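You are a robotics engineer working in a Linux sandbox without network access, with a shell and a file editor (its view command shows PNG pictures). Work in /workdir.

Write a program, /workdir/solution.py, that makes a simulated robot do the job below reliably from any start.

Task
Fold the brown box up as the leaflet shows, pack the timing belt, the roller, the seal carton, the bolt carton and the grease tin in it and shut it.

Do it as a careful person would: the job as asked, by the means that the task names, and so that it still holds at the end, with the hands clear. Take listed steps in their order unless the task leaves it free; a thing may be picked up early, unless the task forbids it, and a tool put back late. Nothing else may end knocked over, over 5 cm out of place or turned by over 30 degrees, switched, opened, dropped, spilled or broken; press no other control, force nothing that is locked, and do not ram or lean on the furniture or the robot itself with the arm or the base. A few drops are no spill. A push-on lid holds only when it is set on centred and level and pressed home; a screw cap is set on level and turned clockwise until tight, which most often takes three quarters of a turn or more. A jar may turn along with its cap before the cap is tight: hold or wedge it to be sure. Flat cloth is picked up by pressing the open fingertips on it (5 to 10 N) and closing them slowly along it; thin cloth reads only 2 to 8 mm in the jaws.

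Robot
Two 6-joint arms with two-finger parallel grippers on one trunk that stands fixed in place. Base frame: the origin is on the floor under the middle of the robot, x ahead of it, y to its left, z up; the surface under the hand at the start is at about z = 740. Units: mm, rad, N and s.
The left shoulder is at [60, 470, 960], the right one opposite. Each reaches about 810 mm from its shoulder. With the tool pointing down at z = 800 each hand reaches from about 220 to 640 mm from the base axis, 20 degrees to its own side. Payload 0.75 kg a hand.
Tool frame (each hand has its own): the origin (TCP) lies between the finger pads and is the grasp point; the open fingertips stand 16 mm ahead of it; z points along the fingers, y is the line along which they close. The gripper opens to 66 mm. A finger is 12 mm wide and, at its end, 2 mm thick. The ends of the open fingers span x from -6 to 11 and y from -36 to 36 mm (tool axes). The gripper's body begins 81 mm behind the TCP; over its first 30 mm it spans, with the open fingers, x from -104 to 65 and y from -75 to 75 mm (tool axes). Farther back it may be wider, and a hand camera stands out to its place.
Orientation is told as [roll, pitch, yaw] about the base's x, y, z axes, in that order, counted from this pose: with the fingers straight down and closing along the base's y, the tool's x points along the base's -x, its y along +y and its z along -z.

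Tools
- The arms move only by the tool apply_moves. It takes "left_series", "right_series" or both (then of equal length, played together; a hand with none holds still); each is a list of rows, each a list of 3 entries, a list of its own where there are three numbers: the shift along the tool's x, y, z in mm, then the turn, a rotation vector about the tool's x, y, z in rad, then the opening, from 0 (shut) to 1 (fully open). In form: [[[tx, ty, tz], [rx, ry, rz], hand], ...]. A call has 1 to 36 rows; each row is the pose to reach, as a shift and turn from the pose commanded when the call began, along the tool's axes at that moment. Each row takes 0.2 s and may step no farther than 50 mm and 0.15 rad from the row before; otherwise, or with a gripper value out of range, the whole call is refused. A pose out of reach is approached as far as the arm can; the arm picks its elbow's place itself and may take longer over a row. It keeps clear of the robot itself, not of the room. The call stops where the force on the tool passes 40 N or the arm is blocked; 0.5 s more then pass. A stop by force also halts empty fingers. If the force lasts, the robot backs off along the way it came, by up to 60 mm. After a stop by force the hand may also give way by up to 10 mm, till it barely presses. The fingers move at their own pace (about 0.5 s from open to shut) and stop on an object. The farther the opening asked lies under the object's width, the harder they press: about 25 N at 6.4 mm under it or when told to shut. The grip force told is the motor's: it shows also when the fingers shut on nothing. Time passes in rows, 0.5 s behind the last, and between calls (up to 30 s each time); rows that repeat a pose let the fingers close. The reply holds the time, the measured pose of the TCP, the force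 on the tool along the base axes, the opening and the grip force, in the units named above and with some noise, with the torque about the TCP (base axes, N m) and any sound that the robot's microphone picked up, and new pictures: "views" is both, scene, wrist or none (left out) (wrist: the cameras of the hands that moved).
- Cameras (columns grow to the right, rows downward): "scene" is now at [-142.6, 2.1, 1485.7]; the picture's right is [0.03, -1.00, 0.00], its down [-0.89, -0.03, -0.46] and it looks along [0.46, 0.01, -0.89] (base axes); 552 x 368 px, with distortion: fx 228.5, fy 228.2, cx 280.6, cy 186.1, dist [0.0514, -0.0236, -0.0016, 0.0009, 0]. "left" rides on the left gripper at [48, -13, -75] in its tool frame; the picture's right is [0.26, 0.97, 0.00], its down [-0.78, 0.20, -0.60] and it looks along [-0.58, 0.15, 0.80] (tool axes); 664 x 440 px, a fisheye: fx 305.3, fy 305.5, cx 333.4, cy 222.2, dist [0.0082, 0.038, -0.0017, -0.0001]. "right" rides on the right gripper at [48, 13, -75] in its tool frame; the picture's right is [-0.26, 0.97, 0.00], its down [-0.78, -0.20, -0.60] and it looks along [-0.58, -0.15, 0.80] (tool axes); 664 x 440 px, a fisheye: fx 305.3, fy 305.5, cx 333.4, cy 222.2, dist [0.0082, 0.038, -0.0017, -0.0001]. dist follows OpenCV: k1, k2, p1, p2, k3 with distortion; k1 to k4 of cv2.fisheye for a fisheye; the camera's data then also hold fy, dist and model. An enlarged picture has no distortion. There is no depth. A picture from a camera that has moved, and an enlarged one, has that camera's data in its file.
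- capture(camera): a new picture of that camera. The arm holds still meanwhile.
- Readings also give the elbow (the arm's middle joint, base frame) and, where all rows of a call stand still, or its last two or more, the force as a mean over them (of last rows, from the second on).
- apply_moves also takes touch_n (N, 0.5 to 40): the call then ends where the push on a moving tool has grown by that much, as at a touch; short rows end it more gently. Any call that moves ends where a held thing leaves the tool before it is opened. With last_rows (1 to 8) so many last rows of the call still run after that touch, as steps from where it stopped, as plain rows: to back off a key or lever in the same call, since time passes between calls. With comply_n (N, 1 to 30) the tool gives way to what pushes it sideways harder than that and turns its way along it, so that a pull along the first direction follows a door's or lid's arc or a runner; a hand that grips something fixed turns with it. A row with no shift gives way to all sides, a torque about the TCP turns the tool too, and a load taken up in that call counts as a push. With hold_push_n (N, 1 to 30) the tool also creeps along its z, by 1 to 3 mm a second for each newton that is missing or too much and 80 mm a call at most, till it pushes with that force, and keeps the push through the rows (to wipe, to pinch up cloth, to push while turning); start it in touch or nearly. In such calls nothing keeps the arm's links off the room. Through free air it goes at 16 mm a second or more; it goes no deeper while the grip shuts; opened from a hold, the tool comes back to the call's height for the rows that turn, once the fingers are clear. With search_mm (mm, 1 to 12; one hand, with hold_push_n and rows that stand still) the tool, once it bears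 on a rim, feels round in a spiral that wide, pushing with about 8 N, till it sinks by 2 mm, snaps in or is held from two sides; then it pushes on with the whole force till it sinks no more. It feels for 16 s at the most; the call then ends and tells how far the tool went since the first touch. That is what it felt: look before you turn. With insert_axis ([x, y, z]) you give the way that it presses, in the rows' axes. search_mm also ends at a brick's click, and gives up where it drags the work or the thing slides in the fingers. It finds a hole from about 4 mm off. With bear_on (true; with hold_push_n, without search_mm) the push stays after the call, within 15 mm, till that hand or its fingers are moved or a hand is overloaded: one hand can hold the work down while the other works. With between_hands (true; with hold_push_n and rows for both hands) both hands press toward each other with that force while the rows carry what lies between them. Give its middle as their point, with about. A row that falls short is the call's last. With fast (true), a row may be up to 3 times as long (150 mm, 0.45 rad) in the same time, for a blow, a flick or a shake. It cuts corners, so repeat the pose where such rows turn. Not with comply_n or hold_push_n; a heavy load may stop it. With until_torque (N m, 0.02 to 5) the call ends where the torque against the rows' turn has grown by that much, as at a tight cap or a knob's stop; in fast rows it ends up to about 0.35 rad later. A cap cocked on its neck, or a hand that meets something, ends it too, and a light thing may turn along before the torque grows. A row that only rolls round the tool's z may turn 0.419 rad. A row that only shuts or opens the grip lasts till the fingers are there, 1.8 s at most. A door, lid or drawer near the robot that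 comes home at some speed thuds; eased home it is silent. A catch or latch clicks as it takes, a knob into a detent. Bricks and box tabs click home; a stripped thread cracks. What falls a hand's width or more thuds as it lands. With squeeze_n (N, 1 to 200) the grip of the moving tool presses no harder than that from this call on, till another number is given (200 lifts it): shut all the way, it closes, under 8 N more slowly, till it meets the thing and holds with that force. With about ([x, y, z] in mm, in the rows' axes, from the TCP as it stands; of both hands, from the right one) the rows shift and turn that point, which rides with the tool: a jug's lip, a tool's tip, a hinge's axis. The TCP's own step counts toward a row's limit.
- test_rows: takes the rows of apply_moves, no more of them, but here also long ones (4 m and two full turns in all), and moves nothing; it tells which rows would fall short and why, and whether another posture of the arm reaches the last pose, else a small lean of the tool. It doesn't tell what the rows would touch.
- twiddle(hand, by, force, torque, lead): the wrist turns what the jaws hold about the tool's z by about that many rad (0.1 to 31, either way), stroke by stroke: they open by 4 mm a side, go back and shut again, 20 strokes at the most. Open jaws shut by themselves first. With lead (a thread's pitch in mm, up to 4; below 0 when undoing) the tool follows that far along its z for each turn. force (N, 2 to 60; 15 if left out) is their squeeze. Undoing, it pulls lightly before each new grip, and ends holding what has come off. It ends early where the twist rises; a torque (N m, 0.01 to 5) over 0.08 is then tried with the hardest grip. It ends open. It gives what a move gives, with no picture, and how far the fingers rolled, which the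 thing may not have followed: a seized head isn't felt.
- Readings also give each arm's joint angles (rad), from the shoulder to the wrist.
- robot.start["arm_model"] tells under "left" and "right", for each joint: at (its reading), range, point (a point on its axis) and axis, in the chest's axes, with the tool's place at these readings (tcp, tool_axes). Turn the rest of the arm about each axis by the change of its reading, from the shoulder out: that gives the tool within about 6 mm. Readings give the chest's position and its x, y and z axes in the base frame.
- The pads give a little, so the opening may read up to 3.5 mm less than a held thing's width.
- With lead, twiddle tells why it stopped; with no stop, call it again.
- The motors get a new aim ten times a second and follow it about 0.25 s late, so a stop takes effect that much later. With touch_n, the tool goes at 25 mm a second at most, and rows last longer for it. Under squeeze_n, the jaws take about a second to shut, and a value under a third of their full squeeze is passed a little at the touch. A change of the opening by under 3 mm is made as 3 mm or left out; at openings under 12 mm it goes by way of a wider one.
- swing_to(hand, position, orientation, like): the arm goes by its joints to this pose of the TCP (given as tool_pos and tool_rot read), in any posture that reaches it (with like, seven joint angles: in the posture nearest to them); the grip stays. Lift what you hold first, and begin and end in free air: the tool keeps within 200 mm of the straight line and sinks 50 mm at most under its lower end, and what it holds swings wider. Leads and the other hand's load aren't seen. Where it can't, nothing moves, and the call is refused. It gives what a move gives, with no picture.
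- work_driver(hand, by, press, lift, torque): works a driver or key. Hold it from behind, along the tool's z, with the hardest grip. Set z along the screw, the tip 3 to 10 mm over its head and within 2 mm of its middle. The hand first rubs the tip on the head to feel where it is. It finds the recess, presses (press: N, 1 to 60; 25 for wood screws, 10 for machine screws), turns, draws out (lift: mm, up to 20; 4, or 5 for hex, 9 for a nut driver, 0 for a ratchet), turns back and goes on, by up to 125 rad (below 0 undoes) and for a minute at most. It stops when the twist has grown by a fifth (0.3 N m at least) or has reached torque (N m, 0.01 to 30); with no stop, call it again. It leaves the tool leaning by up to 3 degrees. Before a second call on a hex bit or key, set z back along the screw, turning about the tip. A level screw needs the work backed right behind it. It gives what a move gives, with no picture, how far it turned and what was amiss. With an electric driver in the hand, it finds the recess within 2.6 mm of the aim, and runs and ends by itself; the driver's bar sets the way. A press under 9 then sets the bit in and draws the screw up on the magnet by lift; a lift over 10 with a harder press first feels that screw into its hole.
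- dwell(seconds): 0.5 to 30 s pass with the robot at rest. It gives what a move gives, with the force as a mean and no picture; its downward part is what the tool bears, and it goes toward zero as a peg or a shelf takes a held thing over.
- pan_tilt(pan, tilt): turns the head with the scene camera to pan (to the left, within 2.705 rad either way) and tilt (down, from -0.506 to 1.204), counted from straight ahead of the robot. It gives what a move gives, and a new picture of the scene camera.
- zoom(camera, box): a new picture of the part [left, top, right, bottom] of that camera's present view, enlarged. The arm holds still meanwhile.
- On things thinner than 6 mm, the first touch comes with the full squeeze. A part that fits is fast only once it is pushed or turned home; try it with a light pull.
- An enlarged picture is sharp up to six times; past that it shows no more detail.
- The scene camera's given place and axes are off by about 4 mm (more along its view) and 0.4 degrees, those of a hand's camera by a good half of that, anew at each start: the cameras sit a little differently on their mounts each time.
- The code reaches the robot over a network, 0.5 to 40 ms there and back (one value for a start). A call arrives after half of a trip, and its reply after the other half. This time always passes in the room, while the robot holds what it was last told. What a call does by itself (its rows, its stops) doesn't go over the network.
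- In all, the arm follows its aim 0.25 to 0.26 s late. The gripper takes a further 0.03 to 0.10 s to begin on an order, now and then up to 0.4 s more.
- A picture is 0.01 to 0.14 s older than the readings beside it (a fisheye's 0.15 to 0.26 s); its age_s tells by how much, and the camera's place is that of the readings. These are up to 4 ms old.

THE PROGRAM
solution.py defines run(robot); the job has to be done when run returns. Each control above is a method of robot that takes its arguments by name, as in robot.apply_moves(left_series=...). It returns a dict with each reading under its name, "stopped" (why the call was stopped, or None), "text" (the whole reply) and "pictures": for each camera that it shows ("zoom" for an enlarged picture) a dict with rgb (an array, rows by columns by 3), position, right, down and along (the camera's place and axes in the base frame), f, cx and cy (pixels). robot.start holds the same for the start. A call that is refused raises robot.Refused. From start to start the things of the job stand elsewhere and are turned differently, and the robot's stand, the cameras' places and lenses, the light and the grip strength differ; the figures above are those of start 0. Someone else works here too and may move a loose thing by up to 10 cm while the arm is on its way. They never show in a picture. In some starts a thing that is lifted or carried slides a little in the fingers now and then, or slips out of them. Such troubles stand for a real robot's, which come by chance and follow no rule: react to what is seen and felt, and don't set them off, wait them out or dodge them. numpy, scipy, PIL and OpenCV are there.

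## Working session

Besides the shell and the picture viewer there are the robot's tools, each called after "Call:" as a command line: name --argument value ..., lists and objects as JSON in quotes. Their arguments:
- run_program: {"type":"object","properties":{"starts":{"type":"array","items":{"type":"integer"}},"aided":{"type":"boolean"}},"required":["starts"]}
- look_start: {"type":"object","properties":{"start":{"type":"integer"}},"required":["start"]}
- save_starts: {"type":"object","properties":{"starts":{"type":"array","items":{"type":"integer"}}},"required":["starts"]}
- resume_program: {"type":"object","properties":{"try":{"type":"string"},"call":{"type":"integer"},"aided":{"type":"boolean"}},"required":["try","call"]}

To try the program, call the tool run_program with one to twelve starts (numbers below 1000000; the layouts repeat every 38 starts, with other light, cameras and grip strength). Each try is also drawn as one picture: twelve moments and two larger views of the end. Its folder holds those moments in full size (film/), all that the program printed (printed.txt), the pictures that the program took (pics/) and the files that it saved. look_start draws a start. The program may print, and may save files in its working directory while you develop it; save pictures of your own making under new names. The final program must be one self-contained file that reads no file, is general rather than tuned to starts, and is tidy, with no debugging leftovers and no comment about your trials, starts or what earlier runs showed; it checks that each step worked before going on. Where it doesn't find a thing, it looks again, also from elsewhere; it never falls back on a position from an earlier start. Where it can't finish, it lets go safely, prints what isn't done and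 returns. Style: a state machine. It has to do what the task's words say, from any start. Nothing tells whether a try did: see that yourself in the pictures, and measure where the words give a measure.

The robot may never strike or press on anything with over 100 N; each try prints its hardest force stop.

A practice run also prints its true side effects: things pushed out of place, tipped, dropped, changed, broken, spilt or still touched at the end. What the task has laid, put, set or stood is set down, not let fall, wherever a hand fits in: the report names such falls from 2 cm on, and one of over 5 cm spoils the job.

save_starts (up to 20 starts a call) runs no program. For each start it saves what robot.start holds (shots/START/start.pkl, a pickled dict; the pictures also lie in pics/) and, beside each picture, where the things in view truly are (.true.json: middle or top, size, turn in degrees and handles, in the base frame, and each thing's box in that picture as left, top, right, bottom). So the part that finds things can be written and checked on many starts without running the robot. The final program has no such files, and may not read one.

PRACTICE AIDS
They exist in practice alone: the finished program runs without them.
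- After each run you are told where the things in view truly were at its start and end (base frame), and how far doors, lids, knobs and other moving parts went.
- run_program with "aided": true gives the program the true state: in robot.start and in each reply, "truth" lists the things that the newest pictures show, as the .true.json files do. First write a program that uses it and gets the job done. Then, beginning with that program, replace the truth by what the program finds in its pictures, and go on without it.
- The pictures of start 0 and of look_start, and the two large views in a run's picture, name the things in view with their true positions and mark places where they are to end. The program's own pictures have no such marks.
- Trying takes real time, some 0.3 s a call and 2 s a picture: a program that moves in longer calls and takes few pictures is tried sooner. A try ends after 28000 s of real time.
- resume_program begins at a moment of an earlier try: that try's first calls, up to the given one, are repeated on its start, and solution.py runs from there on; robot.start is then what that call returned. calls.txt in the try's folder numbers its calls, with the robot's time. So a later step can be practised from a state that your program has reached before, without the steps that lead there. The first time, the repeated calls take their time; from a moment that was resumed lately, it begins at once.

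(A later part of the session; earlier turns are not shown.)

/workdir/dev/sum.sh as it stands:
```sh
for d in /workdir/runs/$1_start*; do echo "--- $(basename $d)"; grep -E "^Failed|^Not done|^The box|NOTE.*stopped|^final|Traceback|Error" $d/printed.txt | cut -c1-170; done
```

View /workdir/runs/151_start84/film.png

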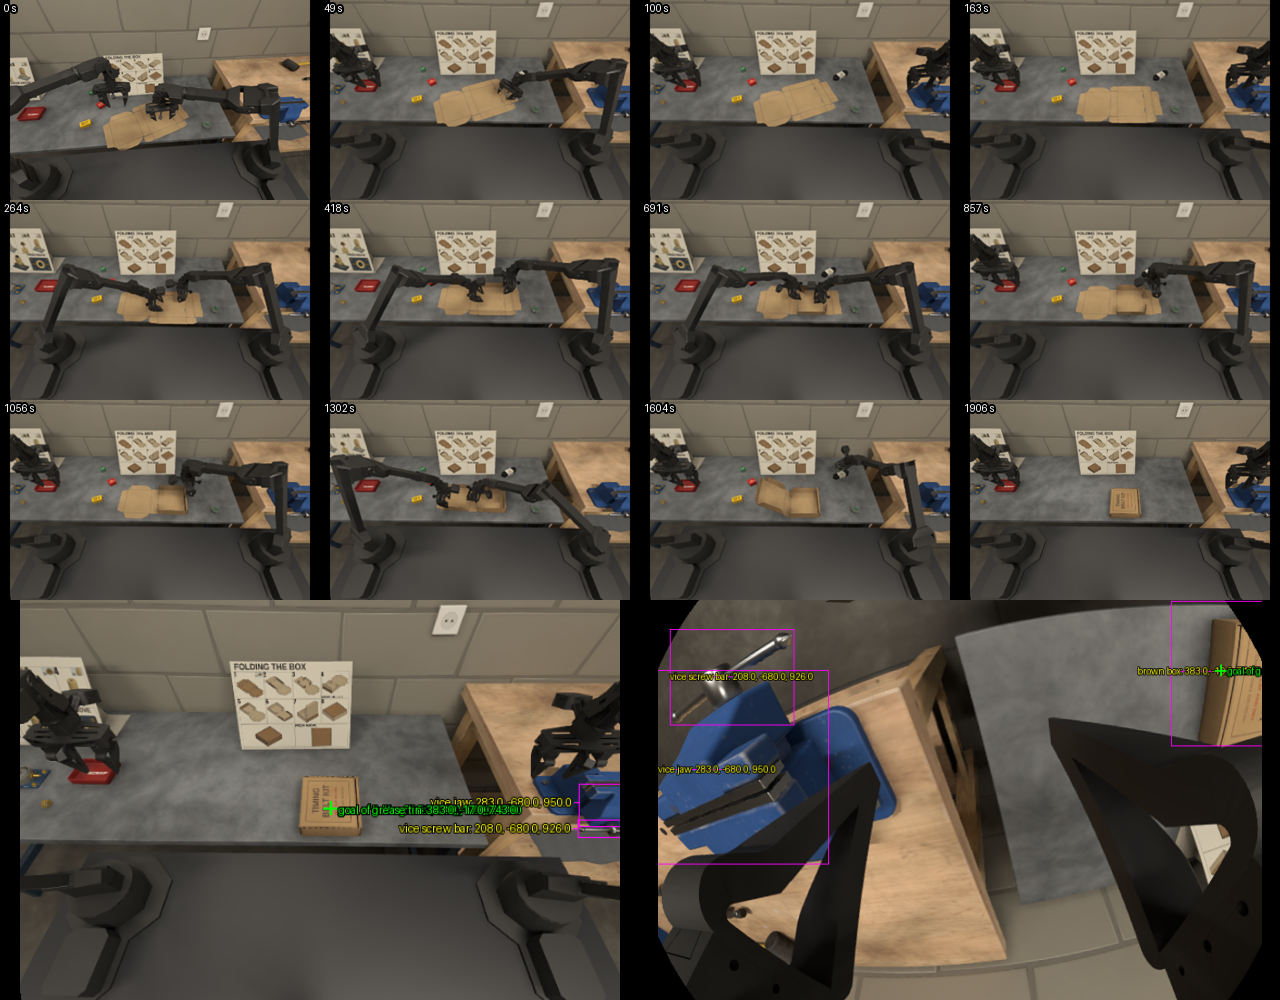

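```bash
cd /workdir && awk '/== pack the seal/,/== pack the bolt/' runs/151_start91/printed.txt | cut -c1-170; n=$(grep -n "" runs/151_start91/moves.txt | grep "pick:" | wc -l); awk '$1>=850 && $1<=862' runs/151_start91/moves.txt | cut -d'#' -f1 | cut -c1-150; echo; awk '$1>=186 && $1<=194' runs/151_start84/moves.txt | cut -c1-290; sed -n 148,178p src/p5_skills.py
```

```text
== pack the seal carton @call 854 t=1596
  look74[855] s q=0.99 at [383.1 -18.6   0.8] err [2.7 1.4 0.4]
  spot sK seal carton [338.9 428.8 740. ] [-1.1 -0.2 -0.5]
  plan[856] ('seal carton', 0.95, 'left', (90, 10), array([386.6,  19.4, 743. ]))
  spot lK seal carton [339.6 429.3 740. ] [-0.4  0.3 -0.1]
Failed to pack the seal carton: the seal carton is not in the fingers.
== pack the seal carton @call 866 t=1614
  look75[867] s q=0.99 at [383.1 -18.7   0.8] err [2.7 1.3 0.4]
  spot sK seal carton [352.  369.1 740. ] [-1.   1.1  1.9]
  plan[868] ('seal carton', 0.95, 'left', (90, -10), array([386.6,  19.4, 743. ]))
  spot lK seal carton [353.5 369.2 740. ] [0.5 1.2 0.5]
  look76[886] s q=0.99 at [383.2 -18.6   0.8] err [2.8 1.4 0.3]
  spot sK seal carton [385.7  19.4 743. ] [1.7 1.4 1.5]
== pack the bolt carton @call 888 t=1650
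850 set_down:1788 carry:1796 pack:2125 | r* at [449. -45.  93.] err [ 0.1 -0.  -1.3] push [0. 0. 0.] F [ 1.  0. -2.] w 58.1/58 g 0 
851 travel:551 park:1205 pack:2115 | r* at [ 280. -500.  280.] err [0.9 1.  3.1] push [0. 0. 0.] F [ 2. -0.  1.] w 66.0/66 g 0 
854 wait:554 | r* at [ 280. -500.  280.] err [0.7 1.  3. ] push [0. 0. 0.] F [ 3. -0. -0.] w 66.0/66 g 0 
857 travel:551 pick:1753 carry:1792 | l* at [339. 423.  85.] err [-0.7  0.2 -0.8] push [0. 0. 0.] F [1. 0. 2.] w 65.8/66 g 0 
858 wait:554 wrist:1050 pick:1754 | l* at [339. 423.  85.] err [-0.9  0.3 -0.9] push [0. 0. 0.] F [0. 1. 2.] w 65.8/66 g 0 
859 descend:560 pick:1768 carry:1792 | l* at [340. 430.  55.] err [-0.5 -0.  -0.4] push [0. 0. 0.] F [0. 0. 2.] w 65.8/64 g 0 
860 descend:560 pick:1768 carry:1792 | l* at [340. 430.  40.] err [0.1 0.4 0.1] push [0. 0. 0.] F [ 0. -0.  3.] w 65.8/64 g 0 
861 descend:560 pick:1768 carry:1792 | l* at [340. 430.  28.] err [-0.5 -0.4 -0.6] push [0. 0. 0.] F [ 1. -1.  1.] w 65.8/64 g 0 
862 descend:560 pick:1768 carry:1792 | l* at [340. 430.  16.] err [-1.   0.7 -0.7] push [0. 0. 0.] F [-0. -1.  1.] w 65.8/64 g 0 

187 wait:554 wrist:1050 look:1147 | l  at [430.  -6.   7.] err [-0.2  0.6 -2.2] push [  0.   0. -24.] F [-2.  3. 24.] w 65.8/66 g 0 | r* at [ 430. -142.   90.] err [ 1.9  0.4 -2. ] push [0. 0. 0.] F [ 2.  0. -2.] w 66.0/66 g 0 # fs=92 ffe=-41 fbe=-41 ns=23
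188 travel:551 approach:1191 pinch:1335 | l  at [430.  -6.   7.] err [-0.2  0.6 -2.2] push [  0.   0. -24.] F [-1.  4. 24.] w 65.8/66 g 0 | r* at [ 306. -112.   57.] err [-0.9  0.7 -0.6] push [0. 0. 0.] F [ 2.  3. -2.] w 66.0/66 g 0 # fs=92 fbe=-41 ns=23
189 approach:1193 pinch:1335 raise_flap:1415 | l  at [430.  -6.   7.] err [-0.2  0.6 -2.2] push [  0.   0. -24.] F [-2.  4. 24.] w 65.8/66 g 0 | r* at [ 306. -112.   13.] err [-1.   1.  -1.8] push [0. 0. 0.] F [-0.  0.  2.] w 66.0/66 g 0 # fs=92 fbe=-41 ns=23
190 pinch:1337 raise_flap:1415 side:2026 | l  at [430.  -6.   7.] err [ 0.1  0.6 -2.3] push [  0.   0. -24.] F [ 1.  0. 22.] w 65.8/66 g 0 | r* at [ 306. -112.    4.] err [-2.2  0.2  2.5] push [  0.   0. -10.] F [-4. -8. 32.] w 66.0/66 g 0 # fs=92 fbe=-41 ns=23
191 pinch:1337 raise_flap:1415 side:2026 | l  at [430.  -6.   7.] err [ 0.1  0.6 -2.3] push [  0.   0. -24.] F [-1.  2. 23.] w 65.8/66 g 0 | r* at [ 306. -112.    5.] err [-1.2  0.5  1.1] push [  0.   0. -10.] F [-6. -5. 19.] w 65.3/66 g 0 # fs=92 fbe=-41 ns=23
192 pinch:1342 raise_flap:1415 side:2026 | l  at [430.  -6.   7.] err [ 0.1  0.6 -2.4] push [  0.   0. -24.] F [-1.  2. 23.] w 65.8/66 g 0 | r* at [ 312. -112.    3.] err [-6.9  0.9  1.6] push [  0.   0. -10.] F [-8. -8. 22.] w 55.1/53 g 6 # fs=92 fbe=-41 ns=23
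193 pinch:1344 raise_flap:1415 side:2026 | r* at [ 314. -112.    3.] err [-6.5  1.   1.7] push [ 10.  -0. -13.] F [-1. -1.  6.] w 49.9/43 g 0 # fs=92 fbe=-41 ns=23
194 withdraw:1216 recover:1937 | l* at [430.  65.  90.] err [ 4.7 -3.8  9.7] push [0. 0. 0.] F [ 4. -3. -2.] w 66.0/66 g 0 # fbe=-41 ns=23
    def pinch(self, arm, flap, angle, vigour, inset=10, farthest=45):
        """Press one finger down inside the crease, push the other against the flap's edge and roll the edge up."""
        box = self.bench.box
        anchor, press = box.at(*(flap.hinge + inset * flap.inward)) + 4 * UP, -10 * UP

        def edge(bend):
            c, s = heading(bend)
            return np.array([inset + flap.length * c + 1.5 * s, flap.length * s - 1.5 * c - 1.5])

        def way(inner, tilt, width, under=0):
            axes = rotation(np.cross(UP, box.axes @ flap.inward) * np.radians(tilt)) @ box.tool(inner * flap.inward, flap.lean)
            return Way(anchor - inner * axes[:, 1] * under / 2, axes, width - under, press)

        def middle(way, inner):
            return way._replace(tip=way.tip - inner * way.axes[:, 1] * way.opening / 2)

        inner = self.finger_for(arm, lambda side: [middle(way(side, tilt, 55), side) for tilt in (-2, 20, 45)])
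        wide, heights = min(OPEN, inset + flap.length + 8), []
        self.approach(arm, Way(anchor + 12 * UP, way(inner, -6, wide).axes, wide), inner, height=60)
        for finger, probe in (-inner, way(inner, -6, wide)._replace(tip=anchor + 3.5 * UP)), (inner, way(inner, 1, wide)):
            arm.move(probe, probe._replace(rows=2), finger=inner, step=5)
            heights.append(arm.tip(finger)[2])
        level = np.degrees((heights[0] - heights[1]) / wide) - 1
        up_finger = edge(angle) @ heading(90 + level)
        width = edge(angle) @ heading(level) - 0.087 * up_finger
        arm.move(way(inner, level, wide), way(inner, level, width + 1), finger=inner)
        press = (-13 if angle > 5 else -20) * UP + vigour * box.axes @ flap.inward
        arm.move(way(inner, level, width), way(inner, level, width - 3, 6), finger=inner, squeeze_n=vigour + 4)
        up_finger, stroke = up_finger if angle > 5 else -1, []
        for bend in np.arange(angle + 5, 150, 5):
            out, up = edge(bend)
```

Call:
run_program --starts '[92,93,94,95,96,97,98,99,100,101,114,115]' --aided true

```text
start 92: the program ran to its end; ended at 1746 s after 948 calls; force stops 0; side effects: none; picture: runs/152_start92/film.png
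truly, at the start (base frame, mm): brown box middle [501.0, -34.0, 741.0], turned 10.0 degrees; timing belt middle [623.0, -364.0, 753.0], turned 139.0 degrees; brown box inside top [501.0, -32.0, 743.0], turned 10.0 degrees; roller middle [378.0, -267.0, 753.0], turned 112.0 degrees; seal carton middle [372.0, 463.0, 751.0], turned 147.0 degrees; bolt carton middle [488.0, 397.0, 752.0], turned 177.0 degrees; grease tin middle [567.0, 499.0, 752.0], turned 174.0 degrees; brown box left side middle [377.0, -56.0, 741.0], turned to 0.0 degrees (shut 90.0, open 0.0); brown box left lid wing middle [347.0, 172.0, 741.0], turned to 0.0 degrees (shut 90.0, open 0.0); brown box left front ear middle [398.0, -171.0, 741.0], turned to -0.0 degrees (shut 90.0, open 0.0); brown box lid flap middle [443.0, 294.0, 741.0], turned to 0.0 degrees (shut 90.0, open 0.0); brown box lid middle [462.0, 189.0, 741.0], turned to 0.0 degrees (shut 90.0, open 0.0); brown box left back ear middle [357.0, 58.0, 741.0], turned to 0.0 degrees (shut 90.0, open 0.0); brown box front wall middle [521.0, -148.0, 741.0], turned to -0.0 degrees (shut 90.0, open 0.0); brown box wall top middle [526.0, -175.0, 741.0], turned to -0.0 degrees (shut 90.0, open 0.0); brown box inner wall middle [530.0, -201.0, 741.0], turned to 0.0 degrees (shut 90.0, open 0.0)
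truly, at the end (base frame, mm): brown box middle [384.0, -20.0, 741.0], turned 0.0 degrees; brown box inside top [384.0, -19.0, 743.0], turned 0.0 degrees; grease tin middle [448.0, 16.0, 755.0], turned -127.0 degrees; vice jaw middle [283.0, -680.0, 950.0], slid to -0.0 (shut 0.0, open 80.0); vice screw bar middle [208.0, -680.0, 926.0], turned to -0.0 degrees (shut 0.0, open 200.0)
truly, parts that move: brown box left side turns from 90 (shut) to 0 (open) degrees: 0 at the start, 0 to 158.3 on the way, 89.6 at the end; brown box left lid wing turns from 90 (shut) to 0 (open) degrees: 0 at the start, 0 to 162.1 on the way, 88.8 at the end; brown box left front ear turns from 90 (shut) to 0 (open) degrees: -0 at the start, -69.7 to 163.5 on the way, 89.6 at the end; brown box lid flap turns from 90 (shut) to 0 (open) degrees: 0 at the start, 0 to 111.4 on the way, 86.8 at the end; brown box lid turns from 90 (shut) to 0 (open) degrees: 0 at the start, -0.4 to 92.7 on the way, 92.7 at the end; brown box left back ear turns from 90 (shut) to 0 (open) degrees: 0 at the start, -69.7 to 159.9 on the way, 89.4 at the end; brown box front wall turns from 90 (shut) to 0 (open) degrees: -0 at the start, -0.2 to 90.6 on the way, 89.4 at the end; brown box wall top turns from 90 (shut) to 0 (open) degrees: -0 at the start, -0 to 97.7 on the way, 93.9 at the end

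start 93: the program ran to its end; ended at 1842 s after 970 calls; force stops 0; side effects: none; picture: runs/152_start93/film.png
truly, at the start (base frame, mm): brown box middle [475.0, -14.0, 741.0], turned 8.0 degrees; timing belt middle [567.0, -311.0, 753.0], turned 85.0 degrees; brown box inside top [475.0, -12.0, 743.0], turned 8.0 degrees; roller middle [438.0, -391.0, 753.0], turned -54.0 degrees; seal carton middle [588.0, 481.0, 751.0], turned -112.0 degrees; bolt carton middle [431.0, 410.0, 752.0], turned 42.0 degrees; grease tin middle [657.0, 404.0, 752.0], turned 23.0 degrees; brown box lid flap middle [427.0, 315.0, 741.0], turned to 0.0 degrees (shut 90.0, open 0.0); brown box left front ear middle [368.0, -148.0, 741.0], turned to -0.0 degrees (shut 90.0, open 0.0); brown box left side middle [351.0, -32.0, 741.0], turned to 0.0 degrees (shut 90.0, open 0.0); brown box lid middle [442.0, 210.0, 741.0], turned to 0.0 degrees (shut 90.0, open 0.0); brown box right lid wing middle [556.0, 230.0, 741.0], turned to 0.0 degrees (shut 90.0, open 0.0); brown box front wall middle [492.0, -128.0, 741.0], turned to -0.0 degrees (shut 90.0, open 0.0); brown box wall top middle [496.0, -155.0, 741.0], turned to -0.0 degrees (shut 90.0, open 0.0); brown box left lid wing middle [327.0, 197.0, 741.0], turned to 0.0 degrees (shut 90.0, open 0.0); brown box left back ear middle [334.0, 82.0, 741.0], turned to 0.0 degrees (shut 90.0, open 0.0)
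truly, at the end (base frame, mm): brown box middle [374.0, -31.0, 741.0], turned -1.0 degrees; brown box inside top [374.0, -29.0, 743.0], turned -1.0 degrees; roller middle [434.0, -59.0, 756.0], turned 126.0 degrees; bolt carton middle [374.0, -63.0, 755.0], turned -92.0 degrees; grease tin middle [434.0, 7.0, 755.0], turned 53.0 degrees; vice jaw middle [283.0, -680.0, 950.0], slid to -0.0 (shut 0.0, open 80.0); vice screw bar middle [208.0, -680.0, 926.0], turned to -0.0 degrees (shut 0.0, open 200.0)
truly, parts that move: brown box lid flap turns from 90 (shut) to 0 (open) degrees: 0 at the start, 0 to 110.6 on the way, 86.9 at the end; brown box left front ear turns from 90 (shut) to 0 (open) degrees: -0 at the start, -68.4 to 160.8 on the way, 89.6 at the end; brown box left side turns from 90 (shut) to 0 (open) degrees: 0 at the start, 0 to 158.1 on the way, 89.6 at the end; brown box lid turns from 90 (shut) to 0 (open) degrees: 0 at the start, -0.3 to 92.7 on the way, 92.7 at the end; brown box right lid wing turns from 90 (shut) to 0 (open) degrees: 0 at the start, 0 to 161.9 on the way, 87.8 at the end; brown box front wall turns from 90 (shut) to 0 (open) degrees: -0 at the start, -0.2 to 90.6 on the way, 89.4 at the end; brown box wall top turns from 90 (shut) to 0 (open) degrees: -0 at the start, -0.1 to 97.9 on the way, 93.9 at the end; brown box left lid wing turns from 90 (shut) to 0 (open) degrees: 0 at the start, 0 to 160.7 on the way, 89 at the end

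start 94: the program ran to its end; ended at 1916 s after 1022 calls; force stops 0; side effects: none; picture: runs/152_start94/film.png
truly, at the start (base frame, mm): brown box middle [348.0, -157.0, 741.0], turned 7.0 degrees; timing belt middle [463.0, -467.0, 753.0], turned 128.0 degrees; brown box inside top [348.0, -156.0, 743.0], turned 7.0 degrees; roller middle [298.0, -490.0, 753.0], turned 42.0 degrees; seal carton middle [575.0, 200.0, 751.0], turned -99.0 degrees; bolt carton middle [366.0, 359.0, 752.0], turned 98.0 degrees; grease tin middle [480.0, 279.0, 752.0], turned 152.0 degrees; brown box lid middle [319.0, 67.0, 741.0], turned to 0.0 degrees (shut 90.0, open 0.0); brown box lid flap middle [306.0, 172.0, 741.0], turned to 0.0 degrees (shut 90.0, open 0.0); brown box left lid wing middle [204.0, 55.0, 741.0], turned to 0.0 degrees (shut 90.0, open 0.0); brown box front wall middle [363.0, -272.0, 741.0], turned to -0.0 degrees (shut 90.0, open 0.0); brown box wall top middle [366.0, -299.0, 741.0], turned to -0.0 degrees (shut 90.0, open 0.0); brown box inner wall middle [370.0, -326.0, 741.0], turned to 0.0 degrees (shut 90.0, open 0.0); brown box left front ear middle [238.0, -290.0, 741.0], turned to -0.0 degrees (shut 90.0, open 0.0); brown box back wall middle [333.0, -43.0, 741.0], turned to -0.0 degrees (shut 90.0, open 0.0); brown box right lid wing middle [433.0, 85.0, 741.0], turned to 0.0 degrees (shut 90.0, open 0.0)
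truly, at the end (base frame, mm): brown box middle [379.0, -30.0, 741.0], turned -2.0 degrees; brown box inside top [379.0, -29.0, 743.0], turned -2.0 degrees; grease tin middle [442.0, 7.0, 755.0], turned -30.0 degrees; scrap tray middle [375.0, 660.0, 753.0], turned -90.0 degrees; vice jaw middle [133.0, -830.0, 950.0], slid to -0.0 (shut 0.0, open 80.0)
truly, parts that move: brown box lid turns from 90 (shut) to 0 (open) degrees: 0 at the start, -0.3 to 92.8 on the way, 92.8 at the end; brown box lid flap turns from 90 (shut) to 0 (open) degrees: 0 at the start, 0 to 110.5 on the way, 86.7 at the end; brown box left lid wing turns from 90 (shut) to 0 (open) degrees: 0 at the start, 0 to 162.3 on the way, 89.4 at the end; brown box front wall turns from 90 (shut) to 0 (open) degrees: -0 at the start, -0.2 to 90.6 on the way, 89.4 at the end; brown box wall top turns from 90 (shut) to 0 (open) degrees: -0 at the start, -0.1 to 97.6 on the way, 92.9 at the end; brown box inner wall turns from 90 (shut) to 0 (open) degrees: 0 at the start, 0 to 109.7 on the way, 86.3 at the end; brown box left front ear turns from 90 (shut) to 0 (open) degrees: -0 at the start, -64.6 to 149.2 on the way, 89.6 at the end; brown box back wall turns from 90 (shut) to 0 (open) degrees: -0 at the start, -0.2 to 90.5 on the way, 87.4 at the end

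start 95: the program ran to its end; ended at 1836 s after 986 calls; force stops 0; side effects: none; picture: runs/152_start95/film.png
truly, at the start (base frame, mm): brown box middle [328.0, -68.0, 741.0], turned 25.0 degrees; timing belt middle [495.0, -430.0, 753.0], turned -20.0 degrees; brown box inside top [327.0, -67.0, 743.0], turned 25.0 degrees; roller middle [358.0, -466.0, 753.0], turned -18.0 degrees; seal carton middle [400.0, 382.0, 751.0], turned 116.0 degrees; bolt carton middle [616.0, 185.0, 752.0], turned -31.0 degrees; grease tin middle [496.0, 230.0, 752.0], turned 154.0 degrees; brown box front wall middle [377.0, -173.0, 741.0], turned to -0.0 degrees (shut 90.0, open 0.0); brown box wall top middle [388.0, -198.0, 741.0], turned to -0.0 degrees (shut 90.0, open 0.0); brown box inner wall middle [400.0, -222.0, 741.0], turned to -0.0 degrees (shut 90.0, open 0.0); brown box right lid wing middle [336.0, 189.0, 741.0], turned to 0.0 degrees (shut 90.0, open 0.0); brown box right front ear middle [491.0, -121.0, 741.0], turned to -0.0 degrees (shut 90.0, open 0.0); brown box right back ear middle [393.0, 89.0, 741.0], turned to 0.0 degrees (shut 90.0, open 0.0); brown box left front ear middle [264.0, -228.0, 741.0], turned to -0.0 degrees (shut 90.0, open 0.0); brown box lid middle [232.0, 137.0, 741.0], turned to -0.0 degrees (shut 90.0, open 0.0); brown box back wall middle [279.0, 37.0, 741.0], turned to -0.0 degrees (shut 90.0, open 0.0)
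truly, at the end (base frame, mm): brown box middle [379.0, -25.0, 741.0], turned 0.0 degrees; brown box inside top [379.0, -24.0, 743.0], turned 0.0 degrees; grease tin middle [442.0, 13.0, 755.0], turned -86.0 degrees; vice jaw middle [183.0, -830.0, 950.0], slid to -0.0 (shut 0.0, open 80.0); scrap tray middle [425.0, 660.0, 753.0], turned -90.0 degrees
truly, parts that move: brown box front wall turns from 90 (shut) to 0 (open) degrees: -0 at the start, -0.2 to 90.5 on the way, 89.4 at the end; brown box wall top turns from 90 (shut) to 0 (open) degrees: -0 at the start, -0 to 97.3 on the way, 94 at the end; brown box inner wall turns from 90 (shut) to 0 (open) degrees: -0 at the start, -0 to 109.6 on the way, 85.1 at the end; brown box right lid wing turns from 90 (shut) to 0 (open) degrees: 0 at the start, 0 to 158.3 on the way, 88.8 at the end; brown box right front ear turns from 90 (shut) to 0 (open) degrees: -0 at the start, -75.5 to 147.1 on the way, 89.6 at the end; brown box right back ear turns from 90 (shut) to 0 (open) degrees: 0 at the start, -75.5 to 157 on the way, 89.4 at the end; brown box left front ear turns from 90 (shut) to 0 (open) degrees: -0 at the start, -69 to 148 on the way, 89.6 at the end; brown box lid turns from 90 (shut) to 0 (open) degrees: -0 at the start, -0.3 to 92.7 on the way, 92.7 at the end

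start 96: the program ran to its end; ended at 1794 s after 968 calls; force stops 0; side effects: none; picture: runs/152_start96/film.png
truly, at the start (base frame, mm): brown box middle [301.0, -110.0, 741.0], turned -14.0 degrees; timing belt middle [615.0, -427.0, 753.0], turned 69.0 degrees; brown box inside top [302.0, -109.0, 743.0], turned -14.0 degrees; roller middle [379.0, -412.0, 753.0], turned -108.0 degrees; seal carton middle [325.0, 339.0, 751.0], turned 176.0 degrees; bolt carton middle [471.0, 265.0, 752.0], turned -140.0 degrees; grease tin middle [698.0, 256.0, 752.0], turned -107.0 degrees; brown box lid middle [357.0, 109.0, 741.0], turned to 0.0 degrees (shut 90.0, open 0.0); brown box left lid wing middle [246.0, 141.0, 741.0], turned to 0.0 degrees (shut 90.0, open 0.0); brown box back wall middle [330.0, 2.0, 741.0], turned to -0.0 degrees (shut 90.0, open 0.0); brown box lid flap middle [384.0, 212.0, 741.0], turned to 0.0 degrees (shut 90.0, open 0.0); brown box right lid wing middle [470.0, 83.0, 741.0], turned to 0.0 degrees (shut 90.0, open 0.0); brown box left back ear middle [208.0, 32.0, 741.0], turned to 0.0 degrees (shut 90.0, open 0.0); brown box right back ear middle [451.0, -30.0, 741.0], turned to 0.0 degrees (shut 90.0, open 0.0); brown box right front ear middle [393.0, -255.0, 741.0], turned to -0.0 degrees (shut 90.0, open 0.0); brown box right side middle [423.0, -142.0, 741.0], turned to 0.0 degrees (shut 90.0, open 0.0)
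truly, at the end (base frame, mm): brown box middle [382.0, -20.0, 741.0], turned 1.0 degrees; brown box inside top [382.0, -19.0, 743.0], turned 1.0 degrees; grease tin middle [444.0, 20.0, 755.0], turned -77.0 degrees; vice jaw middle [183.0, -830.0, 950.0], slid to -0.0 (shut 0.0, open 80.0); scrap tray middle [425.0, 660.0, 753.0], turned -90.0 degrees; vice screw bar middle [108.0, -830.0, 926.0], turned to -0.0 degrees (shut 0.0, open 200.0)
truly, parts that move: brown box lid turns from 90 (shut) to 0 (open) degrees: 0 at the start, -0.3 to 92.9 on the way, 92.9 at the end; brown box left lid wing turns from 90 (shut) to 0 (open) degrees: 0 at the start, 0 to 159.8 on the way, 89.4 at the end; brown box back wall turns from 90 (shut) to 0 (open) degrees: -0 at the start, -0.2 to 90.5 on the way, 87.4 at the end; brown box lid flap turns from 90 (shut) to 0 (open) degrees: 0 at the start, 0 to 111.1 on the way, 86.7 at the end; brown box right lid wing turns from 90 (shut) to 0 (open) degrees: 0 at the start, 0 to 165.6 on the way, 90.4 at the end; brown box left back ear turns from 90 (shut) to 0 (open) degrees: 0 at the start, -76.1 to 159.5 on the way, 89.4 at the end; brown box right back ear turns from 90 (shut) to 0 (open) degrees: 0 at the start, -76 to 156.4 on the way, 89.4 at the end; brown box right front ear turns from 90 (shut) to 0 (open) degrees: -0 at the start, -76 to 165.5 on the way, 89.6 at the end

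start 97: the program ran to its end; ended at 1725 s after 925 calls; force stops 0; side effects: none; picture: runs/152_start97/film.png
truly, at the start (base frame, mm): brown box middle [429.0, -123.0, 741.0], turned 25.0 degrees; timing belt middle [637.0, -443.0, 753.0], turned 146.0 degrees; brown box inside top [428.0, -121.0, 743.0], turned 25.0 degrees; roller middle [296.0, -400.0, 753.0], turned -13.0 degrees; seal carton middle [421.0, 302.0, 751.0], turned 39.0 degrees; bolt carton middle [514.0, 274.0, 752.0], turned -144.0 degrees; grease tin middle [715.0, 287.0, 752.0], turned -15.0 degrees; brown box front wall middle [477.0, -228.0, 741.0], turned to -0.0 degrees (shut 90.0, open 0.0); brown box left front ear middle [364.0, -282.0, 741.0], turned to -0.0 degrees (shut 90.0, open 0.0); brown box left side middle [315.0, -176.0, 741.0], turned to 0.0 degrees (shut 90.0, open 0.0); brown box wall top middle [489.0, -253.0, 741.0], turned to -0.0 degrees (shut 90.0, open 0.0); brown box inner wall middle [500.0, -277.0, 741.0], turned to 0.0 degrees (shut 90.0, open 0.0); brown box lid middle [334.0, 82.0, 741.0], turned to 0.0 degrees (shut 90.0, open 0.0); brown box lid flap middle [289.0, 179.0, 741.0], turned to 0.0 degrees (shut 90.0, open 0.0); brown box right lid wing middle [437.0, 134.0, 741.0], turned to 0.0 degrees (shut 90.0, open 0.0); brown box left lid wing middle [227.0, 37.0, 741.0], turned to 0.0 degrees (shut 90.0, open 0.0)
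truly, at the end (base frame, mm): brown box middle [374.0, -19.0, 741.0], turned -1.0 degrees; brown box inside top [374.0, -17.0, 743.0], turned -1.0 degrees; grease tin middle [434.0, 17.0, 755.0], turned 13.0 degrees; vice jaw middle [233.0, -830.0, 950.0], slid to -0.0 (shut 0.0, open 80.0); vice screw bar middle [158.0, -830.0, 926.0], turned to -0.0 degrees (shut 0.0, open 200.0); scrap tray middle [475.0, 660.0, 753.0], turned -90.0 degrees
truly, parts that move: brown box front wall turns from 90 (shut) to 0 (open) degrees: -0 at the start, -0.2 to 90.7 on the way, 89.4 at the end; brown box left front ear turns from 90 (shut) to 0 (open) degrees: -0 at the start, -68.1 to 145.8 on the way, 89.6 at the end; brown box left side turns from 90 (shut) to 0 (open) degrees: 0 at the start, 0 to 157.6 on the way, 89.6 at the end; brown box wall top turns from 90 (shut) to 0 (open) degrees: -0 at the start, -0.1 to 97.2 on the way, 93.9 at the end; brown box inner wall turns from 90 (shut) to 0 (open) degrees: 0 at the start, 0 to 109.7 on the way, 85.3 at the end; brown box lid turns from 90 (shut) to 0 (open) degrees: 0 at the start, -0.4 to 92.9 on the way, 92.9 at the end; brown box lid flap turns from 90 (shut) to 0 (open) degrees: 0 at the start, 0 to 108 on the way, 86.7 at the end; brown box right lid wing turns from 90 (shut) to 0 (open) degrees: 0 at the start, 0 to 163.5 on the way, 88.7 at the end

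start 98: the program ran to its end; ended at 1750 s after 931 calls; force stops 0; side effects: none; picture: runs/152_start98/film.png
truly, at the start (base frame, mm): brown box middle [482.0, -4.0, 741.0], turned -12.0 degrees; timing belt middle [644.0, -331.0, 753.0], turned 160.0 degrees; brown box inside top [482.0, -2.0, 743.0], turned -12.0 degrees; roller middle [364.0, -315.0, 753.0], turned -45.0 degrees; seal carton middle [511.0, 508.0, 751.0], turned -134.0 degrees; bolt carton middle [446.0, 362.0, 752.0], turned -119.0 degrees; grease tin middle [611.0, 397.0, 752.0], turned -66.0 degrees; brown box left front ear middle [335.0, -93.0, 741.0], turned to -0.0 degrees (shut 90.0, open 0.0); brown box left side middle [359.0, 22.0, 741.0], turned to 0.0 degrees (shut 90.0, open 0.0); brown box front wall middle [458.0, -117.0, 741.0], turned to -0.0 degrees (shut 90.0, open 0.0); brown box wall top middle [452.0, -144.0, 741.0], turned to -0.0 degrees (shut 90.0, open 0.0); brown box inner wall middle [446.0, -170.0, 741.0], turned to 0.0 degrees (shut 90.0, open 0.0); brown box left back ear middle [383.0, 135.0, 741.0], turned to 0.0 degrees (shut 90.0, open 0.0); brown box left lid wing middle [417.0, 244.0, 741.0], turned to 0.0 degrees (shut 90.0, open 0.0); brown box right front ear middle [580.0, -145.0, 741.0], turned to -0.0 degrees (shut 90.0, open 0.0); brown box back wall middle [506.0, 109.0, 741.0], turned to -0.0 degrees (shut 90.0, open 0.0)
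truly, at the end (base frame, mm): brown box middle [382.0, -22.0, 741.0], turned -1.0 degrees; brown box inside top [382.0, -20.0, 743.0], turned -1.0 degrees; roller middle [445.0, -52.0, 756.0], turned 134.0 degrees; grease tin middle [445.0, 16.0, 755.0], turned -8.0 degrees; vice jaw middle [283.0, -730.0, 950.0], slid to -0.0 (shut 0.0, open 80.0); vice screw bar middle [208.0, -730.0, 926.0], turned to -0.0 degrees (shut 0.0, open 200.0)
truly, parts that move: brown box left front ear turns from 90 (shut) to 0 (open) degrees: -0 at the start, -71.6 to 144.7 on the way, 89.6 at the end; brown box left side turns from 90 (shut) to 0 (open) degrees: 0 at the start, 0 to 159.1 on the way, 89.6 at the end; brown box front wall turns from 90 (shut) to 0 (open) degrees: -0 at the start, -0.2 to 90.7 on the way, 89.4 at the end; brown box wall top turns from 90 (shut) to 0 (open) degrees: -0 at the start, -0 to 97.5 on the way, 93.4 at the end; brown box inner wall turns from 90 (shut) to 0 (open) degrees: 0 at the start, 0 to 109.7 on the way, 85.7 at the end; brown box left back ear turns from 90 (shut) to 0 (open) degrees: 0 at the start, -71.6 to 159.6 on the way, 89.4 at the end; brown box left lid wing turns from 90 (shut) to 0 (open) degrees: 0 at the start, 0 to 160 on the way, 89.8 at the end; brown box right front ear turns from 90 (shut) to 0 (open) degrees: -0 at the start, -76.2 to 144.4 on the way, 89.6 at the end

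start 99: the program ran to its end; ended at 1791 s after 950 calls; force stops 0; side effects: none; picture: runs/152_start99/film.png
truly, at the start (base frame, mm): brown box middle [440.0, 3.0, 741.0], turned 4.0 degrees; timing belt middle [516.0, -339.0, 753.0], turned 76.0 degrees; brown box inside top [440.0, 5.0, 743.0], turned 4.0 degrees; roller middle [605.0, -318.0, 753.0], turned 121.0 degrees; seal carton middle [319.0, 528.0, 751.0], turned 10.0 degrees; bolt carton middle [765.0, 384.0, 752.0], turned 44.0 degrees; grease tin middle [665.0, 448.0, 752.0], turned 56.0 degrees; brown box lid middle [425.0, 229.0, 741.0], turned to 0.0 degrees (shut 90.0, open 0.0); brown box left lid wing middle [309.0, 224.0, 741.0], turned to 0.0 degrees (shut 90.0, open 0.0); brown box lid flap middle [417.0, 334.0, 741.0], turned to 0.0 degrees (shut 90.0, open 0.0); brown box left front ear middle [323.0, -123.0, 741.0], turned to -0.0 degrees (shut 90.0, open 0.0); brown box left side middle [315.0, -6.0, 741.0], turned to 0.0 degrees (shut 90.0, open 0.0); brown box back wall middle [432.0, 118.0, 741.0], turned to -0.0 degrees (shut 90.0, open 0.0); brown box right lid wing middle [540.0, 240.0, 741.0], turned to 0.0 degrees (shut 90.0, open 0.0); brown box left back ear middle [307.0, 109.0, 741.0], turned to 0.0 degrees (shut 90.0, open 0.0); brown box front wall middle [448.0, -113.0, 741.0], turned to -0.0 degrees (shut 90.0, open 0.0)
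truly, at the end (base frame, mm): brown box middle [377.0, -32.0, 741.0], turned 2.0 degrees; brown box inside top [377.0, -31.0, 743.0], turned 2.0 degrees; grease tin middle [438.0, 5.0, 755.0], turned 84.0 degrees; vice jaw middle [283.0, -680.0, 950.0], slid to -0.0 (shut 0.0, open 80.0); vice screw bar middle [208.0, -680.0, 926.0], turned to -0.0 degrees (shut 0.0, open 200.0)
truly, parts that move: brown box lid turns from 90 (shut) to 0 (open) degrees: 0 at the start, -0.3 to 92.8 on the way, 92.8 at the end; brown box left lid wing turns from 90 (shut) to 0 (open) degrees: 0 at the start, 0 to 160.4 on the way, 89.4 at the end; brown box lid flap turns from 90 (shut) to 0 (open) degrees: 0 at the start, 0 to 109.7 on the way, 86.8 at the end; brown box left front ear turns from 90 (shut) to 0 (open) degrees: -0 at the start, -73.5 to 146.3 on the way, 89.6 at the end; brown box left side turns from 90 (shut) to 0 (open) degrees: 0 at the start, 0 to 159.6 on the way, 89.6 at the end; brown box back wall turns from 90 (shut) to 0 (open) degrees: -0 at the start, -0.2 to 90.5 on the way, 87.4 at the end; brown box right lid wing turns from 90 (shut) to 0 (open) degrees: 0 at the start, 0 to 163.2 on the way, 87.8 at the end; brown box left back ear turns from 90 (shut) to 0 (open) degrees: 0 at the start, -73.4 to 161 on the way, 89.4 at the end

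start 100: the program ran to its end; ended at 1743 s after 933 calls; force stops 0; side effects: none; picture: runs/152_start100/film.png
truly, at the start (base frame, mm): brown box middle [309.0, -85.0, 741.0], turned -23.0 degrees; timing belt middle [425.0, -370.0, 753.0], turned 26.0 degrees; brown box inside top [310.0, -83.0, 743.0], turned -23.0 degrees; roller middle [393.0, -485.0, 753.0], turned -64.0 degrees; seal carton middle [313.0, 342.0, 751.0], turned 4.0 degrees; bolt carton middle [484.0, 385.0, 752.0], turned 175.0 degrees; grease tin middle [623.0, 253.0, 752.0], turned -175.0 degrees; brown box right side middle [425.0, -134.0, 741.0], turned to 0.0 degrees (shut 90.0, open 0.0); brown box right front ear middle [379.0, -242.0, 741.0], turned to -0.0 degrees (shut 90.0, open 0.0); brown box lid middle [397.0, 124.0, 741.0], turned to 0.0 degrees (shut 90.0, open 0.0); brown box front wall middle [264.0, -191.0, 741.0], turned to -0.0 degrees (shut 90.0, open 0.0); brown box left lid wing middle [292.0, 172.0, 741.0], turned to 0.0 degrees (shut 90.0, open 0.0); brown box back wall middle [354.0, 22.0, 741.0], turned to -0.0 degrees (shut 90.0, open 0.0); brown box wall top middle [253.0, -217.0, 741.0], turned to -0.0 degrees (shut 90.0, open 0.0); brown box left back ear middle [239.0, 70.0, 741.0], turned to 0.0 degrees (shut 90.0, open 0.0); brown box inner wall middle [243.0, -241.0, 741.0], turned to 0.0 degrees (shut 90.0, open 0.0)
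truly, at the end (base frame, mm): brown box middle [380.0, -25.0, 741.0], turned 0.0 degrees; timing belt middle [327.0, -10.0, 756.0], turned 90.0 degrees; brown box inside top [380.0, -24.0, 743.0], turned 0.0 degrees; roller middle [444.0, -53.0, 756.0], turned 116.0 degrees; seal carton middle [384.0, 13.0, 754.0], turned -1.0 degrees; bolt carton middle [383.0, -57.0, 755.0], turned -90.0 degrees; grease tin middle [443.0, 12.0, 755.0], turned -116.0 degrees; vice jaw middle [183.0, -780.0, 950.0], slid to -0.0 (shut 0.0, open 80.0); vice screw bar middle [108.0, -780.0, 926.0], turned to -0.0 degrees (shut 0.0, open 200.0); scrap tray middle [425.0, 710.0, 753.0], turned -90.0 degrees
truly, parts that move: brown box right side turns from 90 (shut) to 0 (open) degrees: 0 at the start, 0 to 160.4 on the way, 89.7 at the end; brown box right front ear turns from 90 (shut) to 0 (open) degrees: -0 at the start, -76.8 to 162.3 on the way, 89.6 at the end; brown box lid turns from 90 (shut) to 0 (open) degrees: 0 at the start, -0.4 to 92.8 on the way, 92.8 at the end; brown box front wall turns from 90 (shut) to 0 (open) degrees: -0 at the start, -1 to 90.5 on the way, 89.4 at the end; brown box left lid wing turns from 90 (shut) to 0 (open) degrees: 0 at the start, 0 to 160.2 on the way, 89.8 at the end; brown box back wall turns from 90 (shut) to 0 (open) degrees: -0 at the start, -0.2 to 90.5 on the way, 87.3 at the end; brown box wall top turns from 90 (shut) to 0 (open) degrees: -0 at the start, -0 to 97.6 on the way, 93.8 at the end; brown box left back ear turns from 90 (shut) to 0 (open) degrees: 0 at the start, -66.8 to 154.8 on the way, 89.4 at the end

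start 101: the program ran to its end; ended at 1694 s after 933 calls; force stops 0; side effects: none; picture: runs/152_start101/film.png
truly, at the start (base frame, mm): brown box middle [374.0, -213.0, 741.0], turned -7.0 degrees; timing belt middle [560.0, -484.0, 753.0], turned -148.0 degrees; brown box inside top [374.0, -211.0, 743.0], turned -7.0 degrees; roller middle [357.0, -438.0, 753.0], turned -145.0 degrees; seal carton middle [600.0, 130.0, 751.0], turned -18.0 degrees; bolt carton middle [431.0, 269.0, 752.0], turned 15.0 degrees; grease tin middle [294.0, 265.0, 752.0], turned -24.0 degrees; brown box left lid wing middle [286.0, 29.0, 741.0], turned to 0.0 degrees (shut 90.0, open 0.0); brown box lid middle [400.0, 12.0, 741.0], turned to 0.0 degrees (shut 90.0, open 0.0); brown box lid flap middle [413.0, 117.0, 741.0], turned to 0.0 degrees (shut 90.0, open 0.0); brown box front wall middle [361.0, -328.0, 741.0], turned to -0.0 degrees (shut 90.0, open 0.0); brown box left side middle [249.0, -198.0, 741.0], turned to 0.0 degrees (shut 90.0, open 0.0); brown box wall top middle [357.0, -355.0, 741.0], turned to -0.0 degrees (shut 90.0, open 0.0); brown box back wall middle [388.0, -98.0, 741.0], turned to -0.0 degrees (shut 90.0, open 0.0); brown box left front ear middle [236.0, -315.0, 741.0], turned to -0.0 degrees (shut 90.0, open 0.0); brown box right side middle [499.0, -227.0, 741.0], turned to 0.0 degrees (shut 90.0, open 0.0)
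truly, at the end (base frame, mm): brown box middle [371.0, -13.0, 741.0], turned 1.0 degrees; brown box inside top [371.0, -12.0, 743.0], turned 1.0 degrees; grease tin middle [433.0, 25.0, 755.0], turned 156.0 degrees; scrap tray middle [475.0, 610.0, 753.0], turned -90.0 degrees; vice jaw middle [233.0, -880.0, 950.0], slid to -0.0 (shut 0.0, open 80.0)
truly, parts that move: brown box left lid wing turns from 90 (shut) to 0 (open) degrees: 0 at the start, 0 to 161.4 on the way, 89.9 at the end; brown box lid turns from 90 (shut) to 0 (open) degrees: 0 at the start, -0.3 to 92.8 on the way, 92.8 at the end; brown box lid flap turns from 90 (shut) to 0 (open) degrees: 0 at the start, 0 to 111.8 on the way, 86.8 at the end; brown box front wall turns from 90 (shut) to 0 (open) degrees: -0 at the start, -0.2 to 90.6 on the way, 89.4 at the end; brown box left side turns from 90 (shut) to 0 (open) degrees: 0 at the start, 0 to 159.3 on the way, 89.5 at the end; brown box wall top turns from 90 (shut) to 0 (open) degrees: -0 at the start, -0.1 to 98.8 on the way, 93 at the end; brown box back wall turns from 90 (shut) to 0 (open) degrees: -0 at the start, -0.2 to 90.5 on the way, 87.3 at the end; brown box left front ear turns from 90 (shut) to 0 (open) degrees: -0 at the start, -73.2 to 147.2 on the way, 89.6 at the end

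start 114: the program ran to its end; ended at 1832 s after 1014 calls; force stops 0; side effects: none; picture: runs/152_start114/film.png
truly, at the start (base frame, mm): brown box middle [386.0, -140.0, 741.0], turned -10.0 degrees; timing belt middle [377.0, -413.0, 753.0], turned -6.0 degrees; brown box inside top [387.0, -138.0, 743.0], turned -10.0 degrees; roller middle [679.0, -340.0, 753.0], turned 98.0 degrees; seal carton middle [429.0, 380.0, 751.0], turned -71.0 degrees; bolt carton middle [488.0, 258.0, 752.0], turned 88.0 degrees; grease tin middle [315.0, 238.0, 752.0], turned 60.0 degrees; brown box front wall middle [366.0, -254.0, 741.0], turned to -0.0 degrees (shut 90.0, open 0.0); brown box wall top middle [362.0, -281.0, 741.0], turned to -0.0 degrees (shut 90.0, open 0.0); brown box left side middle [263.0, -118.0, 741.0], turned to 0.0 degrees (shut 90.0, open 0.0); brown box right side middle [510.0, -162.0, 741.0], turned to 0.0 degrees (shut 90.0, open 0.0); brown box inner wall middle [357.0, -308.0, 741.0], turned to 0.0 degrees (shut 90.0, open 0.0); brown box back wall middle [406.0, -26.0, 741.0], turned to -0.0 degrees (shut 90.0, open 0.0); brown box left front ear middle [242.0, -234.0, 741.0], turned to -0.0 degrees (shut 90.0, open 0.0); brown box right front ear middle [490.0, -278.0, 741.0], turned to -0.0 degrees (shut 90.0, open 0.0); brown box left back ear middle [283.0, -5.0, 741.0], turned to 0.0 degrees (shut 90.0, open 0.0)
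truly, at the end (base frame, mm): brown box middle [373.0, -36.0, 741.0], turned 0.0 degrees; brown box inside top [373.0, -34.0, 743.0], turned 0.0 degrees; grease tin middle [436.0, 2.0, 755.0], turned -123.0 degrees; vice jaw middle [233.0, -830.0, 950.0], slid to -0.0 (shut 0.0, open 80.0); vice screw bar middle [158.0, -830.0, 926.0], turned to -0.0 degrees (shut 0.0, open 200.0); scrap tray middle [475.0, 660.0, 753.0], turned -90.0 degrees
truly, parts that move: brown box front wall turns from 90 (shut) to 0 (open) degrees: -0 at the start, -0.3 to 90.7 on the way, 89.4 at the end; brown box wall top turns from 90 (shut) to 0 (open) degrees: -0 at the start, -0 to 95.1 on the way, 91 at the end; brown box left side turns from 90 (shut) to 0 (open) degrees: 0 at the start, 0 to 158.3 on the way, 89.3 at the end; brown box right side turns from 90 (shut) to 0 (open) degrees: 0 at the start, 0 to 160.8 on the way, 89.4 at the end; brown box inner wall turns from 90 (shut) to 0 (open) degrees: 0 at the start, 0 to 135.3 on the way, 88.1 at the end; brown box back wall turns from 90 (shut) to 0 (open) degrees: -0 at the start, -0.2 to 90.5 on the way, 87.4 at the end; brown box left front ear turns from 90 (shut) to 0 (open) degrees: -0 at the start, -68.9 to 148.2 on the way, 89.6 at the end; brown box right front ear turns from 90 (shut) to 0 (open) degrees: -0 at the start, -78 to 160 on the way, 89.6 at the end

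start 115: the program ran to its end; ended at 1689 s after 909 calls; force stops 0; side effects: none; picture: runs/152_start115/film.png
truly, at the start (base frame, mm): brown box middle [422.0, -105.0, 741.0], turned -4.0 degrees; timing belt middle [437.0, -501.0, 753.0], turned -66.0 degrees; brown box inside top [422.0, -104.0, 743.0], turned -4.0 degrees; roller middle [279.0, -335.0, 753.0], turned -10.0 degrees; seal carton middle [477.0, 392.0, 751.0], turned 101.0 degrees; bolt carton middle [693.0, 340.0, 752.0], turned -98.0 degrees; grease tin middle [298.0, 277.0, 752.0], turned 91.0 degrees; brown box left lid wing middle [324.0, 132.0, 741.0], turned to 0.0 degrees (shut 90.0, open 0.0); brown box left side middle [297.0, -96.0, 741.0], turned to 0.0 degrees (shut 90.0, open 0.0); brown box left front ear middle [288.0, -213.0, 741.0], turned to -0.0 degrees (shut 90.0, open 0.0); brown box left back ear middle [306.0, 19.0, 741.0], turned to 0.0 degrees (shut 90.0, open 0.0); brown box lid middle [439.0, 120.0, 741.0], turned to 0.0 degrees (shut 90.0, open 0.0); brown box front wall middle [413.0, -221.0, 741.0], turned to -0.0 degrees (shut 90.0, open 0.0); brown box back wall middle [431.0, 10.0, 741.0], turned to -0.0 degrees (shut 90.0, open 0.0); brown box wall top middle [411.0, -248.0, 741.0], turned to -0.0 degrees (shut 90.0, open 0.0); brown box inner wall middle [409.0, -275.0, 741.0], turned to 0.0 degrees (shut 90.0, open 0.0)
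truly, at the end (base frame, mm): brown box middle [376.0, -17.0, 741.0], turned 0.0 degrees; brown box inside top [376.0, -16.0, 743.0], turned 0.0 degrees; grease tin middle [436.0, 20.0, 755.0], turned -90.0 degrees; vice jaw middle [233.0, -780.0, 950.0], slid to -0.0 (shut 0.0, open 80.0); vice screw bar middle [158.0, -780.0, 926.0], turned to -0.0 degrees (shut 0.0, open 200.0); scrap tray middle [475.0, 710.0, 753.0], turned -90.0 degrees
truly, parts that move: brown box left lid wing turns from 90 (shut) to 0 (open) degrees: 0 at the start, 0 to 159.3 on the way, 89.3 at the end; brown box left side turns from 90 (shut) to 0 (open) degrees: 0 at the start, 0 to 159.3 on the way, 89.7 at the end; brown box left front ear turns from 90 (shut) to 0 (open) degrees: -0 at the start, -73.3 to 160.7 on the way, 89.6 at the end; brown box left back ear turns from 90 (shut) to 0 (open) degrees: 0 at the start, -73.3 to 157.4 on the way, 89.4 at the end; brown box lid turns from 90 (shut) to 0 (open) degrees: 0 at the start, -0.3 to 93 on the way, 93 at the end; brown box front wall turns from 90 (shut) to 0 (open) degrees: -0 at the start, -1 to 90.6 on the way, 89.4 at the end; brown box back wall turns from 90 (shut) to 0 (open) degrees: -0 at the start, -0.2 to 90.5 on the way, 87.4 at the end; brown box wall top turns from 90 (shut) to 0 (open) degrees: -0 at the start, -0.3 to 97.7 on the way, 94.2 at the end
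```

```bash
cd /workdir; sh dev/sum.sh 152 | grep -v "^final" | grep -v "left the tool pinch\|left the tool halted"; rm -rf src_bak_152; cp -r src src_bak_152; awk '/== lock the front/,/== raise the far wing/' runs/152_start114/printed.txt | cut -c1-170
```

```text
--- 152_start100
The box is folded, packed and shut.
--- 152_start101
   NOTE[787] stopped in row 3 (right hand): the held thing left the tool shift:527 carry:1795 pack:2125
Failed to pack the roller: a part slipped out of the fingers.
The box is folded, packed and shut.
--- 152_start114
The box is folded, packed and shut.
--- 152_start115
The box is folded, packed and shut.
--- 152_start92
Failed to pack the grease tin: the grease tin is not in the fingers.
The box is folded, packed and shut.
--- 152_start93
Failed to pack the timing belt: the timing belt is not where it was.
The box is folded, packed and shut.
--- 152_start94
The box is folded, packed and shut.
--- 152_start95
The box is folded, packed and shut.
--- 152_start96
Failed to raise the far side: the bolt carton is not in the fingers.
The box is folded, packed and shut.
--- 152_start97
The box is folded, packed and shut.
--- 152_start98
The box is folded, packed and shut.
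--- 152_start99
The box is folded, packed and shut.
== lock the front wall @call 454 t=837
  look38[456] s q=0.99 at [405.  -42.9   1.2] err [1.8 4.9 0. ] fw=0/-0 wt=14/5 iw=4/16
  look39[457] s q=0.99 at [405.  -42.9   1.3] err [1.8 4.9 0. ] wt=14/5 iw=4/16
  drag[464] [399. -60.   0.]
  look40[467] s q=0.99 at [403.3 -57.6   0.1] err [ 1.7 -1.2 -0.1] wt=14/5 iw=4/16
  look41[474] r q=0.99 at [404.3 -58.7   0.2] err [ 1.9  1.7 -0.1] fw=-0/0 wt=16/5 iw=4/16
  look42[477] r q=1.00 at [404.2 -59.    0.1] err [ 1.8  1.4 -0.2] wt=15/5 iw=4/16 fs=91/90
  look43[480] r q=0.99 at [404.2 -59.    0.1] err [ 1.8  1.6 -0.2] wt=15/5 iw=3/16 ns=79/78
  look44[496] r q=0.99 at [404.9 -59.5   0.1] err [2.1 1.5 0.1] fw=-0/0 wt=16/5 iw=2/16 ns=79/90
  roll_front[510] w=14.9 fw=91 wt=34 iw=131 fs=90 ffe=90 fbe=88 ns=90 nbe=88
   NOTE[523] heard: click, click lock_front:1513 front:2080
  lock_front[526] w=30.0 fw=90 wt=79 iw=100 fs=91 ffe=90 fbe=88 ns=91 nfe=90 nbe=88
  seat_front[540] w=0.0 fw=89 wt=93 iw=86 fs=91 ffe=90 fbe=88 ns=91 nfe=90 nbe=88
  look45[544] r q=0.99 at [409.2 -62.9   0.3] err [ 2.4  1.7 -0.5] fw=89/89 wt=88/93 iw=88/86
== raise the far wing @call 545 t=996
```

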